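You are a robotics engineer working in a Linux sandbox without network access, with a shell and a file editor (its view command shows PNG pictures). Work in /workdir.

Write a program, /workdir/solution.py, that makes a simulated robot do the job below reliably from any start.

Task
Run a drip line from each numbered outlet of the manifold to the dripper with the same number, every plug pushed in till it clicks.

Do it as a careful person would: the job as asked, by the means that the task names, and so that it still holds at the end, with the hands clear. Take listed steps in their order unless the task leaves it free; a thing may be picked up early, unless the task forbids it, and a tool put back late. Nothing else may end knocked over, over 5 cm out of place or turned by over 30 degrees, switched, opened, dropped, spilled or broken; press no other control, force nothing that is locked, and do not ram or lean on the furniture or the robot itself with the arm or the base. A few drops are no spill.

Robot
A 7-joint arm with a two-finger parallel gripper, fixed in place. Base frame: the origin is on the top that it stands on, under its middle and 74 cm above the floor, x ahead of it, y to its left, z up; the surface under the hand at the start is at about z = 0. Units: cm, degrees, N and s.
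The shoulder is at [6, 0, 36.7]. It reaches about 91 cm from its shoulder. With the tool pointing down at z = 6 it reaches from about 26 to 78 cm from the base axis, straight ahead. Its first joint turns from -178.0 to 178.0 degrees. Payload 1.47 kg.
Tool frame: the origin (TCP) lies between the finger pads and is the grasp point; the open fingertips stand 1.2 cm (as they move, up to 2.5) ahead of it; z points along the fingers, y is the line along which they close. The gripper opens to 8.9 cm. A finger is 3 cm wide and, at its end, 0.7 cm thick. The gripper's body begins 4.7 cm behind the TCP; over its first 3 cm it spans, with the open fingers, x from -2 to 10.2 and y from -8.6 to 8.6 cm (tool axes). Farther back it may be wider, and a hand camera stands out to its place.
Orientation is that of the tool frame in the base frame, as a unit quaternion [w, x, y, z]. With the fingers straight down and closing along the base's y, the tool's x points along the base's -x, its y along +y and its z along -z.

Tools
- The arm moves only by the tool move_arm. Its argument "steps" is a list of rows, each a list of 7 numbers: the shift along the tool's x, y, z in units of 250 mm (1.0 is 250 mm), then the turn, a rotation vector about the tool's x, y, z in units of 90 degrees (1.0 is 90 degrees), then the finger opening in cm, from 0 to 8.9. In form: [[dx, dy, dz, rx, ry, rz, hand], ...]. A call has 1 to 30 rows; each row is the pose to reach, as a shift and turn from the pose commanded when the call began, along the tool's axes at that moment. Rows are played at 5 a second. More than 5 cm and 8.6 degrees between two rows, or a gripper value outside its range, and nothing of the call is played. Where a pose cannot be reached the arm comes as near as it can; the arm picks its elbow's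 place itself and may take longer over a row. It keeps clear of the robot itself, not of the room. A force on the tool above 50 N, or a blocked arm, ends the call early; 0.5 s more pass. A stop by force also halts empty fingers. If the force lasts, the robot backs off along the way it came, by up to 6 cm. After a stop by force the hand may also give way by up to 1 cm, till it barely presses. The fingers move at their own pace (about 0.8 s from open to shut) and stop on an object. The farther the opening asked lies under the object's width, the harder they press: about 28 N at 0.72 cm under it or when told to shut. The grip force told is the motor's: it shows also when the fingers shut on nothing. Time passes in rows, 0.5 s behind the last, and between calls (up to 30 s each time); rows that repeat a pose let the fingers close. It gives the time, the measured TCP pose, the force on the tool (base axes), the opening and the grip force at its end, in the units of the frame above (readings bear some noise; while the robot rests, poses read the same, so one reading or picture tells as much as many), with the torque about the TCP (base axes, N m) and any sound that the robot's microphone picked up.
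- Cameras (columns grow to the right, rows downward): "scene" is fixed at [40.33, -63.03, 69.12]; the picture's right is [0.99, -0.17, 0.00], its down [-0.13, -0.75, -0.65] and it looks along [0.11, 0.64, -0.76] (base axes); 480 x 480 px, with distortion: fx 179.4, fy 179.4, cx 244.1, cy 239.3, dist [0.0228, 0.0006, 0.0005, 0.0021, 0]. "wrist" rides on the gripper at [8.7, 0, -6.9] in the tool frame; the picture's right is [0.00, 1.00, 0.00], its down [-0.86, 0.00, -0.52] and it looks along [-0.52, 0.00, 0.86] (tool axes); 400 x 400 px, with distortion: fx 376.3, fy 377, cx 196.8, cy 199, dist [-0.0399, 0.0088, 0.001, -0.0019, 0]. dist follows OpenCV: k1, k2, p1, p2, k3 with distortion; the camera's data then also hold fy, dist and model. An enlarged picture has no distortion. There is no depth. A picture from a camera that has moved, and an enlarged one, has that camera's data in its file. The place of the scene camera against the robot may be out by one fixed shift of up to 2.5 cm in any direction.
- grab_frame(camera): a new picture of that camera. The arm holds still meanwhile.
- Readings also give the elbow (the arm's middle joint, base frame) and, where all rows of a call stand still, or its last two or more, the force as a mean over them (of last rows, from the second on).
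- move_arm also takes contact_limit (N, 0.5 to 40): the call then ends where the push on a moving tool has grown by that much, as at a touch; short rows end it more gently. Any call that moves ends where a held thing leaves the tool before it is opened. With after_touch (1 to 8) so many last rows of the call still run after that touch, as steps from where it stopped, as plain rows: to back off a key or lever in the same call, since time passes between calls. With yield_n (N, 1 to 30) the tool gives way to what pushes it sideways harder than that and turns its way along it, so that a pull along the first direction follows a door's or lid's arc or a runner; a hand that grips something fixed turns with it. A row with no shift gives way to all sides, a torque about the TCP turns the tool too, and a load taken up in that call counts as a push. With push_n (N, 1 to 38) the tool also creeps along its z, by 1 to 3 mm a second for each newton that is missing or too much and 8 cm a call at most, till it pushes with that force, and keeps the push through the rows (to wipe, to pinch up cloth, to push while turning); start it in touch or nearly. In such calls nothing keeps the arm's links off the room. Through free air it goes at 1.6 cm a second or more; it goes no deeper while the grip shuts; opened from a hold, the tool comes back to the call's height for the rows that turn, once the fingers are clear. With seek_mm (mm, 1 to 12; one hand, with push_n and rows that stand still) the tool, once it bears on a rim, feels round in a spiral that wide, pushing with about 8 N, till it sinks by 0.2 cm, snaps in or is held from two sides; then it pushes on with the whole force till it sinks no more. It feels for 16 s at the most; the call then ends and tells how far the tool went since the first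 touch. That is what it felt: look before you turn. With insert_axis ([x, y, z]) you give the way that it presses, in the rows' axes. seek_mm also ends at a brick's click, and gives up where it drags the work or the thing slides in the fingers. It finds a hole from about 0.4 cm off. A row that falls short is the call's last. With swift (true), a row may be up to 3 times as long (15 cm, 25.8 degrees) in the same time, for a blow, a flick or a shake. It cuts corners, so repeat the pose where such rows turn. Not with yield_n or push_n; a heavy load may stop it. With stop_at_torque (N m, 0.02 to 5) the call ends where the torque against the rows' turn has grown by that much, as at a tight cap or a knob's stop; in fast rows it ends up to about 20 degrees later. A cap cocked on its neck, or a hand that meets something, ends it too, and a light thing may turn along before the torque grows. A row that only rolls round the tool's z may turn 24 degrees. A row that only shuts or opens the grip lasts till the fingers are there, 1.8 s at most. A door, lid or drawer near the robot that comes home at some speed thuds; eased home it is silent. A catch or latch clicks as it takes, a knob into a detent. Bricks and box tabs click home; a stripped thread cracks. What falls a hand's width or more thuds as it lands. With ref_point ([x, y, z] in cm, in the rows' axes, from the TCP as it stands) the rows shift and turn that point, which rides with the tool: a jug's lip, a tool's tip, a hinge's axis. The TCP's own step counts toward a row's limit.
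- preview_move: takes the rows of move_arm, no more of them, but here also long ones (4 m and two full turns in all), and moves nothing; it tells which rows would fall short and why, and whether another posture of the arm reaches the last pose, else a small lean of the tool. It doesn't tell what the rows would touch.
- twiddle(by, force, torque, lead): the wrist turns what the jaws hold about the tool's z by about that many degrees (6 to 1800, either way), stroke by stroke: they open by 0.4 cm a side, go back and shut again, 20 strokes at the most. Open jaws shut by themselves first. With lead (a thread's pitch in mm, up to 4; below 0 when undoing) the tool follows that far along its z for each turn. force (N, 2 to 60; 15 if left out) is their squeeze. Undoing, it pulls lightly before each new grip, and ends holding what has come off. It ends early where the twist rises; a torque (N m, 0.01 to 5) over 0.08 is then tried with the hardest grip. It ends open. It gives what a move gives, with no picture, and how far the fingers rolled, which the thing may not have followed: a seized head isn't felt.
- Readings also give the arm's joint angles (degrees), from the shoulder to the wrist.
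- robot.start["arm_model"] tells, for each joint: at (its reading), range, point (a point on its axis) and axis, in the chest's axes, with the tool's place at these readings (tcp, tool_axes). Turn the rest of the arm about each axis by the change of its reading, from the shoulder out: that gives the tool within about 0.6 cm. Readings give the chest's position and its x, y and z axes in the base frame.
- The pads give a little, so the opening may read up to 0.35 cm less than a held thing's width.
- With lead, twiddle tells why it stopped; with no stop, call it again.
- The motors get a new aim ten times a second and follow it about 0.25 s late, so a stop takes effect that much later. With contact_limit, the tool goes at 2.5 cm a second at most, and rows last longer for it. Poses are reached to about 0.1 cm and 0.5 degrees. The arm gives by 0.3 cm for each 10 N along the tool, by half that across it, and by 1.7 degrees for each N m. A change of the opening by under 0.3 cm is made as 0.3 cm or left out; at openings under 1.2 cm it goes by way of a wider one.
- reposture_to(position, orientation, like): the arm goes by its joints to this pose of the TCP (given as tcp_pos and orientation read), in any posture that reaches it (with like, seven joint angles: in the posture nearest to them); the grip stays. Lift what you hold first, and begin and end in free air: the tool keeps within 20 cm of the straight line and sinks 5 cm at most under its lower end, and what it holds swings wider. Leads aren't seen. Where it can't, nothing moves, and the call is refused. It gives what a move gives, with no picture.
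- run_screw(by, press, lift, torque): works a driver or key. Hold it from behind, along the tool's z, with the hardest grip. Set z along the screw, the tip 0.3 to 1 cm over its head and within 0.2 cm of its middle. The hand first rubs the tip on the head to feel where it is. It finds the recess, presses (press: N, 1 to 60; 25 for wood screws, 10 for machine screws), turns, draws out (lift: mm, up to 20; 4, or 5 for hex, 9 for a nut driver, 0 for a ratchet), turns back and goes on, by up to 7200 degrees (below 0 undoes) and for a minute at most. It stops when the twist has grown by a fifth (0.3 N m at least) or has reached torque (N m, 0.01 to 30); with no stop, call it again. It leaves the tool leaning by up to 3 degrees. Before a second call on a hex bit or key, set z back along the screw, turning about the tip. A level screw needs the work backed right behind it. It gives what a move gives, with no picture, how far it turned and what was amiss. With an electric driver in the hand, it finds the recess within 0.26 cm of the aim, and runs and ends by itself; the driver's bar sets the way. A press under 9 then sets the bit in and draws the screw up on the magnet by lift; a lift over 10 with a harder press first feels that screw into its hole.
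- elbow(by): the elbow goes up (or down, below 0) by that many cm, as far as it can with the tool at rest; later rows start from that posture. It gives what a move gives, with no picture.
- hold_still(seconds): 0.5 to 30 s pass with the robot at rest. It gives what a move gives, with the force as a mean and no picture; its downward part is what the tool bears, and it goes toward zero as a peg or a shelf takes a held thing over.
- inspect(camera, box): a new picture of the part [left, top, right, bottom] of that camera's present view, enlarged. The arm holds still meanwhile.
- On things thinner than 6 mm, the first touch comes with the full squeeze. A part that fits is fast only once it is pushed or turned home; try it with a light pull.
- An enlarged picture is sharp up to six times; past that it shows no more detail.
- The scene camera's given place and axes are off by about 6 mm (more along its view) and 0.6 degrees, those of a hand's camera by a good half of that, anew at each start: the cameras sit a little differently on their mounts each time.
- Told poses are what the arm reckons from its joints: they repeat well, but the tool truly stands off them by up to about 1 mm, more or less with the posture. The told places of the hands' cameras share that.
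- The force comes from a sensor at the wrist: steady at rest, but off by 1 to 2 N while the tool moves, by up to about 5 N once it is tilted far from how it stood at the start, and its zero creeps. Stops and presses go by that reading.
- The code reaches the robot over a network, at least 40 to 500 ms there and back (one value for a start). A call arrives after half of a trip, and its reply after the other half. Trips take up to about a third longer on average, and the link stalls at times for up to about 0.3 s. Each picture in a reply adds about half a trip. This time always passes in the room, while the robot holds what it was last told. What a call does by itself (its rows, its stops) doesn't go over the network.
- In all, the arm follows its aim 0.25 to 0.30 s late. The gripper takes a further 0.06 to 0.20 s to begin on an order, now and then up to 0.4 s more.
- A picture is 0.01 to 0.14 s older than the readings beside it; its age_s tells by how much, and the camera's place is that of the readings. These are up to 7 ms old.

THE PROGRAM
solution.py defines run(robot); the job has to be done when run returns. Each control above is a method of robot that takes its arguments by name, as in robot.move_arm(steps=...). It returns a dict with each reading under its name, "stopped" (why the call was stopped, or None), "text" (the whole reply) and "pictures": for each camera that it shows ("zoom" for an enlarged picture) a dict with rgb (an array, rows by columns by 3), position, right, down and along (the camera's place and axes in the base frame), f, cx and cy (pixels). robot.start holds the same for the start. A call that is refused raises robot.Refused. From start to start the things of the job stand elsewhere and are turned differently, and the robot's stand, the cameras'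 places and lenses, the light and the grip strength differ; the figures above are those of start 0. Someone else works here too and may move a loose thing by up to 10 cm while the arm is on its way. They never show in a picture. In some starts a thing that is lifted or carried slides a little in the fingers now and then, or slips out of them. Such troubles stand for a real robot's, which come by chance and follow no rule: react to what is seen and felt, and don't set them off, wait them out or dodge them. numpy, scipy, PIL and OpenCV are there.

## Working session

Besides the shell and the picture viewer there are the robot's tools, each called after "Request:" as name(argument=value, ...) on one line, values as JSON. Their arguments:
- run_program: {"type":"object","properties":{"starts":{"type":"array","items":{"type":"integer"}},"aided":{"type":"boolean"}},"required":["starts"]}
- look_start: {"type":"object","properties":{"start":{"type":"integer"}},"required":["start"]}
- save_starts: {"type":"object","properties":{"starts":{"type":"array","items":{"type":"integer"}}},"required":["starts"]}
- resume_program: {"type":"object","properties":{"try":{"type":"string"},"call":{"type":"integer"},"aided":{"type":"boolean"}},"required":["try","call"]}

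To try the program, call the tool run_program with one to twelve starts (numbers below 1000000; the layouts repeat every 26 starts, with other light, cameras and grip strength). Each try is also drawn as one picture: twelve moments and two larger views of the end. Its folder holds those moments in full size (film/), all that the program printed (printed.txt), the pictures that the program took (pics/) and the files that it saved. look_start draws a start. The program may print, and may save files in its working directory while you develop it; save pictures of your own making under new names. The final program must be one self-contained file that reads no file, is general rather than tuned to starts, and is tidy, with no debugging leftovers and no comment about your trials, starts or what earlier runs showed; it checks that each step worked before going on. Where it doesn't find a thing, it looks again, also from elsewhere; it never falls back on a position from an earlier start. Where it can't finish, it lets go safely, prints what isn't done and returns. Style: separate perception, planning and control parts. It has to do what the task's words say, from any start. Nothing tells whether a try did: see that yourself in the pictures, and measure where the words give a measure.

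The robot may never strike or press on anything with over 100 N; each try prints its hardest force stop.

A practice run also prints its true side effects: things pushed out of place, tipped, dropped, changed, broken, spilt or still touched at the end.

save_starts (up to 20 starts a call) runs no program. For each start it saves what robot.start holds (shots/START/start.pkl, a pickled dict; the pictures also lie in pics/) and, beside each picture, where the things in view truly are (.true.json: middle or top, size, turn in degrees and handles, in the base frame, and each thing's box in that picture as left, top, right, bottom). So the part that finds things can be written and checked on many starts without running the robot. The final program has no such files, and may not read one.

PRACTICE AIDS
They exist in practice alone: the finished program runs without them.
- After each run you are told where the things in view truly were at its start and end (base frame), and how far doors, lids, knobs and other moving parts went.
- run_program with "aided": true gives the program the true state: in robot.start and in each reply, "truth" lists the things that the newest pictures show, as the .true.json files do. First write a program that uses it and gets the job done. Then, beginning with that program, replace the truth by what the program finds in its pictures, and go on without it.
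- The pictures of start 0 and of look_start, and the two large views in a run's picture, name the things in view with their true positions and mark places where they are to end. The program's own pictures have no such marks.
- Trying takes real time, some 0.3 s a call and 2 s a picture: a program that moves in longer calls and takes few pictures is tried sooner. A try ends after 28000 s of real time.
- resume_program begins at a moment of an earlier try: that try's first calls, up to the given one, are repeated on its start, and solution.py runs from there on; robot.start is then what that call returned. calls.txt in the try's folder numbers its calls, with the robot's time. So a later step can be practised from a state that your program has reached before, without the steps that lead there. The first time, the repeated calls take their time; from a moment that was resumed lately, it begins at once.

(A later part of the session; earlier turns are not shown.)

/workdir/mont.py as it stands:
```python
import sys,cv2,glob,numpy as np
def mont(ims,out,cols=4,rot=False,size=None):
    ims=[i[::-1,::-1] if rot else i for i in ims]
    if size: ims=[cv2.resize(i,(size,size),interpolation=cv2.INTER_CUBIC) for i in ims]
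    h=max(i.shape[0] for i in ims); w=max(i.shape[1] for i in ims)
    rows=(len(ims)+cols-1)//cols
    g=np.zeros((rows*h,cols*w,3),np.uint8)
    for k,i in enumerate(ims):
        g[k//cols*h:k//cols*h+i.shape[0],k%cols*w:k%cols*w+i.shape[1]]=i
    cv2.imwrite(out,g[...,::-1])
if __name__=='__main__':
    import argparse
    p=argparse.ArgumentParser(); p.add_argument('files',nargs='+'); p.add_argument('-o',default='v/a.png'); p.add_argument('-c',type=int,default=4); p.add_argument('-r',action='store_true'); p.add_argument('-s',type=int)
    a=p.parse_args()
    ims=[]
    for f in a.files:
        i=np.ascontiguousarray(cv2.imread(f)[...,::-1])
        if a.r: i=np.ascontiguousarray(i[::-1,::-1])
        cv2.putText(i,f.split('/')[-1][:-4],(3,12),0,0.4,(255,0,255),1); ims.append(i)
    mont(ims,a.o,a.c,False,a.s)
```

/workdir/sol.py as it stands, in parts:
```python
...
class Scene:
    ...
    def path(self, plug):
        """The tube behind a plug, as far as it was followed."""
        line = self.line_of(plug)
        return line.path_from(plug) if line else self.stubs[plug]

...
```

View /workdir/v/end_a.png

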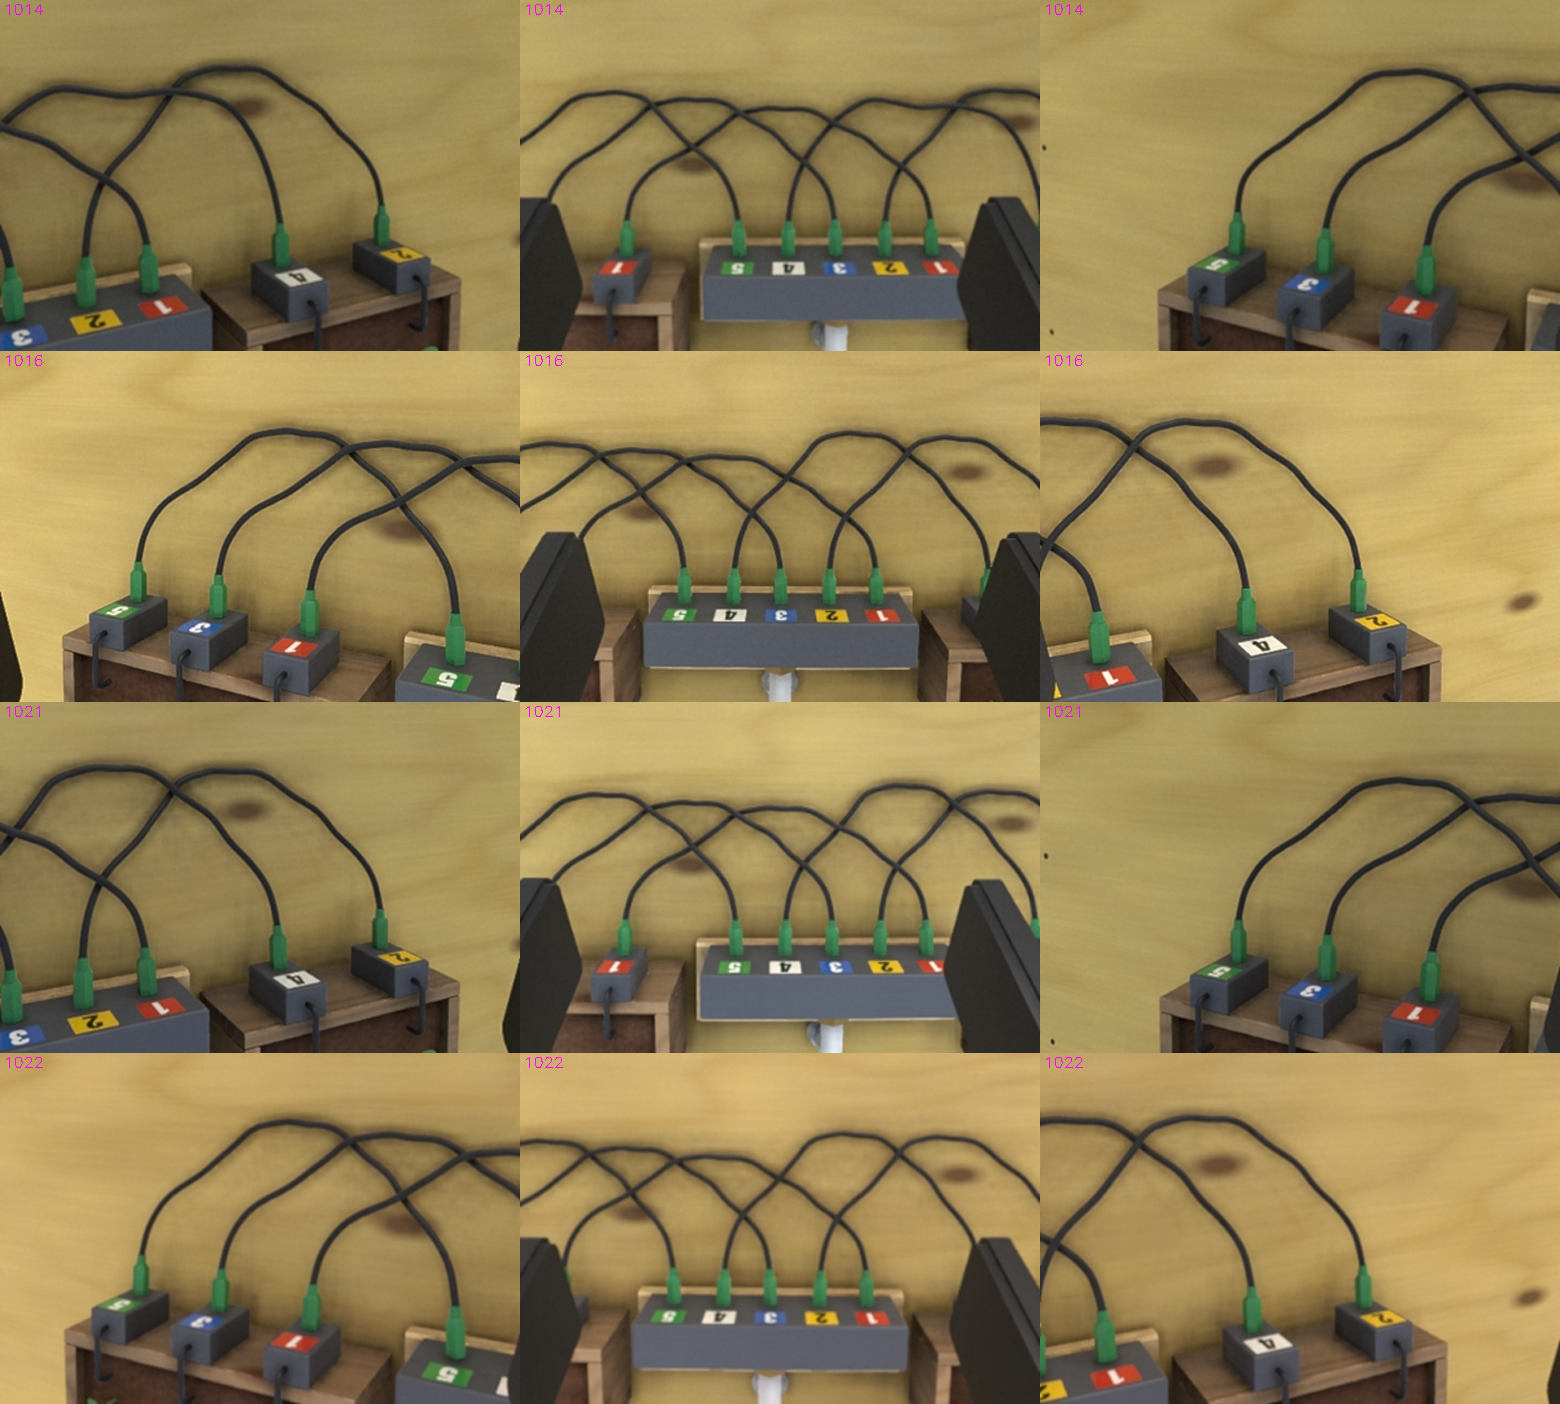

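Request:
run_program(starts=[1025,1026])

```text
start 1025: the program ran to its end; ended at 930 s after 370 calls; force stops 0; side effects: none; picture: runs/025_start1025/film.png
truly, at the start (base frame, cm): drip line middle [46.1, -5.6, 0.3]; drip line plug middle [35.8, -11.8, 0.7], turned 110.0 degrees; drip line plug middle [34.8, -7.2, 0.7], turned 112.0 degrees; drip line middle [48.6, 8.5, 0.3]; drip line plug middle [37.7, 12.1, 0.7], turned 60.0 degrees; drip line plug middle [39.6, 16.0, 0.7], turned 61.0 degrees; drip line middle [46.8, 29.4, 0.3]; drip line plug middle [38.8, 21.0, 0.7], turned 124.0 degrees; drip line plug middle [35.8, 25.0, 0.7], turned 124.0 degrees; drip line middle [49.3, 40.6, 0.3]; drip line plug middle [37.5, 40.2, 0.7], turned 80.0 degrees; drip line plug middle [38.5, 45.1, 0.7], turned 79.0 degrees; drip line middle [45.9, 55.4, 0.3]; drip line plug middle [34.2, 55.5, 0.7], turned 77.0 degrees; drip line plug middle [35.4, 60.4, 0.7], turned 77.0 degrees
truly, at the end (base frame, cm): drip line middle [42.5, 17.3, 2.9]; drip line plug middle [32.7, 5.1, 4.5], turned 92.0 degrees; drip line plug middle [32.8, 29.5, 4.5], turned 88.0 degrees; drip line middle [41.4, 30.4, 3.0]; drip line plug middle [32.8, 15.9, 4.5], turned 93.0 degrees; drip line plug middle [32.8, 44.9, 4.5], turned 87.0 degrees; drip line middle [42.4, 7.8, 3.1]; drip line plug middle [32.8, -4.9, 4.5], turned 92.0 degrees; drip line plug middle [32.8, 20.3, 4.5], turned 88.0 degrees; drip line middle [41.6, 38.9, 2.7]; drip line plug middle [32.7, 25.0, 4.5], turned 91.0 degrees; drip line plug middle [32.8, 52.9, 4.5], turned 87.0 degrees; drip line middle [41.8, 47.5, 2.5]; drip line plug middle [32.7, 34.3, 4.5], turned 91.0 degrees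; drip line plug middle [32.7, 60.9, 4.5], turned 88.0 degrees
The line with the green number is done.
The line with the blue number is done.
The line with the red number is done.
The line with the white number is done.
The line with the yellow number is done.

start 1026: the program ran to its end; ended at 924 s after 385 calls; force stops 0; side effects: none; picture: runs/025_start1026/film.png
truly, at the start (base frame, cm): drip line middle [45.9, -2.8, 0.5]; drip line plug middle [35.2, -6.7, 0.7], turned 97.0 degrees; drip line plug middle [34.5, -4.3, 0.8], turned 110.0 degrees; drip line middle [44.4, 2.9, 0.5]; drip line plug middle [33.2, 6.8, 0.7], turned 58.0 degrees; drip line plug middle [36.1, 10.9, 0.7], turned 59.0 degrees; drip line middle [45.4, 15.6, 0.3]; drip line plug middle [33.7, 15.6, 0.7], turned 78.0 degrees; drip line plug middle [34.8, 20.5, 0.7], turned 78.0 degrees; drip line middle [53.8, 31.8, 0.3]; drip line plug middle [42.2, 33.9, 0.7], turned 67.0 degrees; drip line plug middle [44.2, 38.5, 0.7], turned 67.0 degrees; drip line middle [62.9, 48.2, 0.3]; drip line plug middle [51.3, 46.7, 0.7], turned 85.0 degrees; drip line plug middle [51.7, 51.7, 0.7], turned 85.0 degrees
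truly, at the end (base frame, cm): drip line middle [42.5, 17.4, 3.0]; drip line plug middle [32.7, 5.1, 4.5], turned 92.0 degrees; drip line plug middle [32.7, 29.5, 4.5], turned 88.0 degrees; drip line middle [41.3, 30.3, 3.0]; drip line plug middle [32.7, 15.9, 4.5], turned 92.0 degrees; drip line plug middle [32.7, 44.9, 4.5], turned 87.0 degrees; drip line middle [41.7, 39.0, 2.7]; drip line plug middle [32.8, 25.1, 4.5], turned 93.0 degrees; drip line plug middle [32.7, 52.9, 4.5], turned 88.0 degrees; drip line middle [42.3, 7.9, 3.1]; drip line plug middle [32.7, -4.9, 4.5], turned 92.0 degrees; drip line plug middle [32.7, 20.4, 4.5], turned 89.0 degrees; drip line middle [41.8, 47.7, 2.5]; drip line plug middle [32.7, 34.3, 4.5], turned 92.0 degrees; drip line plug middle [32.7, 61.0, 4.5], turned 89.0 degrees
The line with the green number is done.
The line with the blue number is done.
The line with the red number is done.
The line with the white number is done.
The line with the yellow number is done.
```

```bash
cd /workdir; python3 - <<'E'
import glob,json,os,numpy as np
from scipy.spatial.transform import Rotation
CA=Rotation.from_euler("YZ",[-31.14,90],degrees=True).as_matrix()
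for d in sorted(glob.glob('runs/02[345]_start*')):
    s=''; names=[]
    for f in sorted(glob.glob(d+'/pics/*.json')):
        if 'true' in f or 'scene' in f: continue
        j=json.load(open(f))
        z=j['position'][2]
        kind='zoom' in f
        c='O' if z>44 and (kind or s.endswith('O')) else ('s' if kind and z>22 else ('p' if kind else '.'))
        s+=c; names.append(os.path.basename(f)[:-5])
    t=s.lstrip('.').replace('OOO','|')
    print(d[-4:],t)
    if d.endswith('1002'): print([(n,c) for n,c in zip(names,s) if c in 'sO'][:40])
E
```

```text
1001 ||s|s|sppp|sppp|sppp|sppp|sppp|sppp|sppp|sppp|sppp|sppp|
1002 ||s|s|sppp|sppp|s|s|sppp|sppp|sppp|sppp|sppp|sppp|sppp|sppp|
[('035_zoom', 'O'), ('038_wrist', 'O'), ('041_zoom', 'O'), ('044_zoom', 'O'), ('046_wrist', 'O'), ('049_zoom', 'O'), ('052_zoom', 's'), ('069_zoom', 'O'), ('072_wrist', 'O'), ('074_zoom', 'O'), ('078_zoom', 's'), ('092_zoom', 'O'), ('094_wrist', 'O'), ('096_zoom', 'O'), ('099_zoom', 's'), ('126_zoom', 'O'), ('128_wrist', 'O'), ('131_zoom', 'O'), ('133_zoom', 's'), ('156_zoom', 'O'), ('158_wrist', 'O'), ('160_zoom', 'O'), ('162_zoom', 's'), ('165_zoom', 'O'), ('167_wrist', 'O'), ('169_zoom', 'O'), ('171_zoom', 's'), ('184_zoom', 'O'), ('186_wrist', 'O'), ('188_zoom', 'O'), ('191_zoom', 's'), ('217_zoom', 'O'), ('219_wrist', 'O'), ('221_zoom', 'O'), ('223_zoom', 's'), ('245_zoom', 'O'), ('247_wrist', 'O'), ('249_zoom', 'O'), ('251_zoom', 's'), ('281_zoom', 'O')]
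1003 ||s|s|sppp|sppp|sppp|sppp|sppp|sppp|sppp|sppp|sppp|sppp|
1004 ||s|s|s|sppp|sppp|sppp|sppp|sppp|sppp|sppp|sppp|sppp|sppp|
1005 ||s|s|s|sppp|sppp|sppp|sppp|sppp|sppp|sppp|sppp|sppp|sppp|
1006 ||s|s|sppp|sppp|sppp|sppp|sppp|sppp|sppp|sppp|sppp|sppp|
1007 ||s|sppp|sppp|sppp|sppp|sppp|sppp|sppp|sppp|sppp|sppp|
1008 ||s|sppp|sppp|sppp|sppp|sppp|sppp|sppp|sppp|sppp|sppp|
1009 ||s|s|sppp|sppp|sppp|sppp|sppp|sppp|sppp|sppp|sppp|sppp|
1010 ||s|s|sppp|sppp|sppp|sppp|sppp|sppp|sppp|sppp|sppp|sppp|
1011 ||s|s|s|sppp|sppp|s|sppp|sppp|sppp|sppp|sppp|sppp|sppp|sppp|
1012 ||s|s|sppp|sppp|sppp|sppp|sppp|sppp|sppp|sppp|sppp|sppp|
1013 ||s|s|sppp|sppp|s|s|sppp|sppp|sppp|sppp|sppp|sppp|sppp|sppp|
1014 ||s|sppp|sppp|sppp|sppp|sppp|sppp|s|sppp|sppp|s|sppp|sppp|
1015 ||s|s|sppp|sppp|sppp|sppp|s|s|sppp|sppp|sppp|sppp|sppp|sppp|
1016 ||s|sppp|sppp|sppp|sppp|sppp|sppp|s|sppp|sppp|sppp|sppp|
1017 ||s|s|sppp|sppp|sppp|sppp|sppp|sppp|sppp|sppp|sppp|sppp|
1018 ||s|s|sppp|sppp|sppp|sppp|sppp|sppp|sppp|sppp|sppp|sppp|
1019 ||s|s|sppp|sppp|sppp|sppp|sppp|sppp|sppp|sppp|sppp|sppp|
1020 ||s|sppp|sppp|sppp|sppp|sppp|sppp|s|sppp|sppp|sppp|sppp|
1021 ||s|s|sppp|sppp|sppp|sppp|sppp|sppp|sppp|sppp|sppp|sppp|
1022 ||s|s|sppp|sppp|sppp|sppp|sppp|sppp|sppp|sppp|sppp|sppp|
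1023 ||s|sppp|sppp|spppsp|sppp|sppp|sppp|sppp|sppp|sppp|sppp|
1024 ||s|s|s|sppp|sppp|sppp|sppp|sppp|sppp|sppp|sppp|sppp|sppp|
1025 ||s|s|sppp|sppp|sppp|sppp|sppp|sppp|sppp|sppp|sppp|sppp|
1026 ||s|sppp|sppp|sppp|sppp|sppp|sppp|s|sppp|sppp|sppp|sppp|
```

```bash
cd /workdir; python3 - <<'E'
import glob,json,os
d='runs/024_start1023'
s='';names=[]
for f in sorted(glob.glob(d+'/pics/*.json')):
    if 'true' in f or 'scene' in f: continue
    z=json.load(open(f))['position'][2]; kind='zoom' in f
    s+='O' if z>44 and (kind or s.endswith('O')) else ('s' if kind and z>22 else ('p' if kind else '.')); names.append(f[:-5]+'.png')
i=s.find('spppsp')
files=['runs/023_start1002/pics/158_wrist.png','runs/023_start1002/pics/162_zoom.png','runs/023_start1002/pics/171_zoom.png']+names[i+1:i+6]
print(files)
os.system('python3 mont.py -o v/a.png -c 4 '+' '.join(files))
E
```

```text
['runs/023_start1002/pics/158_wrist.png', 'runs/023_start1002/pics/162_zoom.png', 'runs/023_start1002/pics/171_zoom.png', 'runs/024_start1023/pics/153_zoom.png', 'runs/024_start1023/pics/158_zoom.png', 'runs/024_start1023/pics/180_zoom.png', 'runs/024_start1023/pics/185_zoom.png', 'runs/024_start1023/pics/201_zoom.png']
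```

View /workdir/v/a.png

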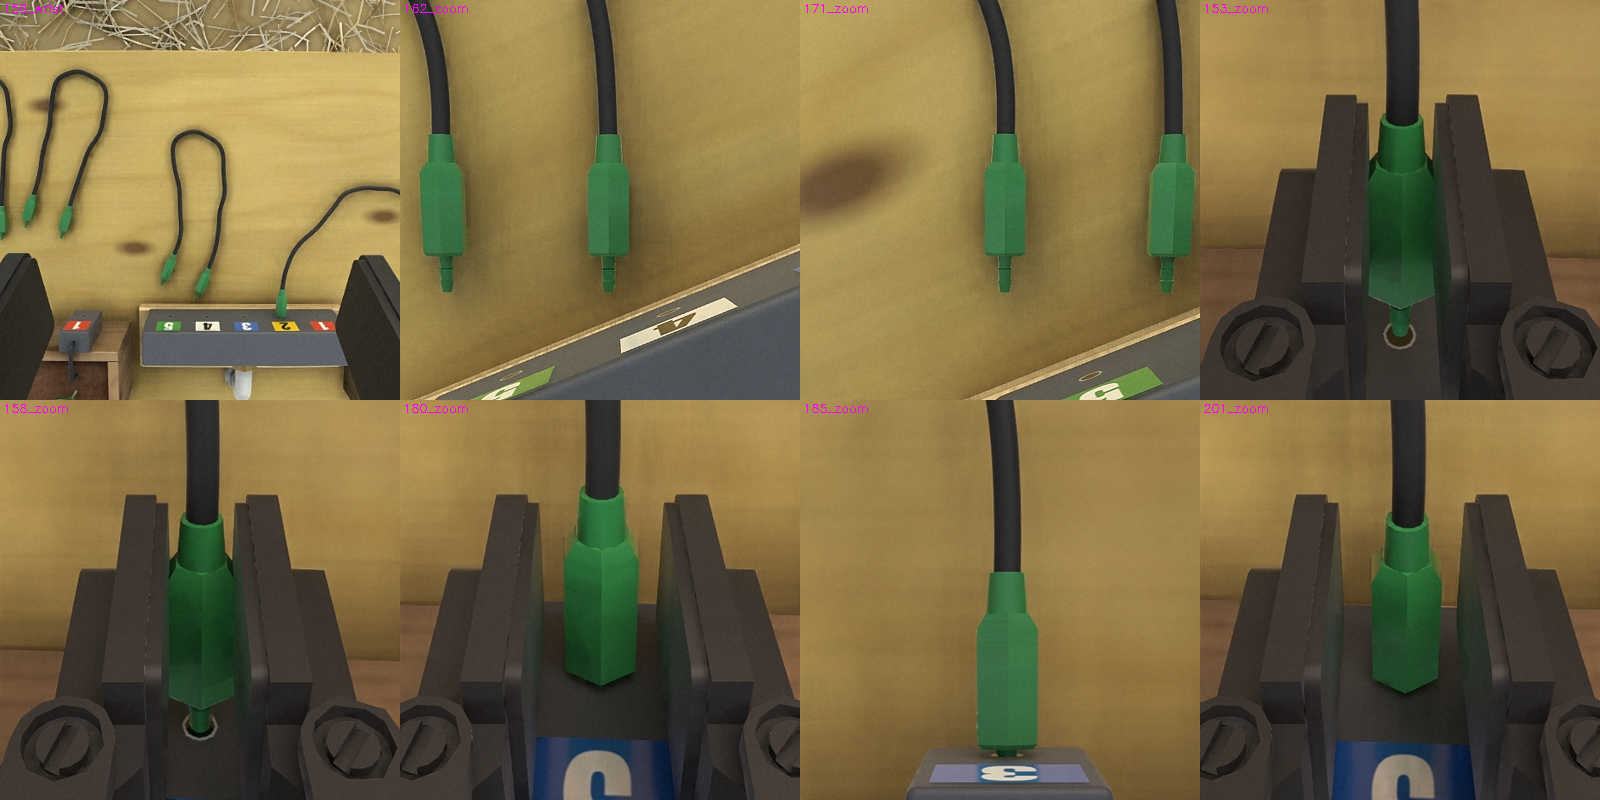

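```bash
cd /workdir; cmp solution.py runs/025_start1026/solution.py && cmp solution.py runs/023_start1001/solution.py && echo same; grep -n -E "open\(|truth|pickle|imwrite|np\.load|sleep" solution.py; grep -h Setback runs/02[345]_start*/printed.txt; grep -l "NOT" runs/02[345]_start*/printed.txt
```

```text
same
Setback: no line could be taken.
```

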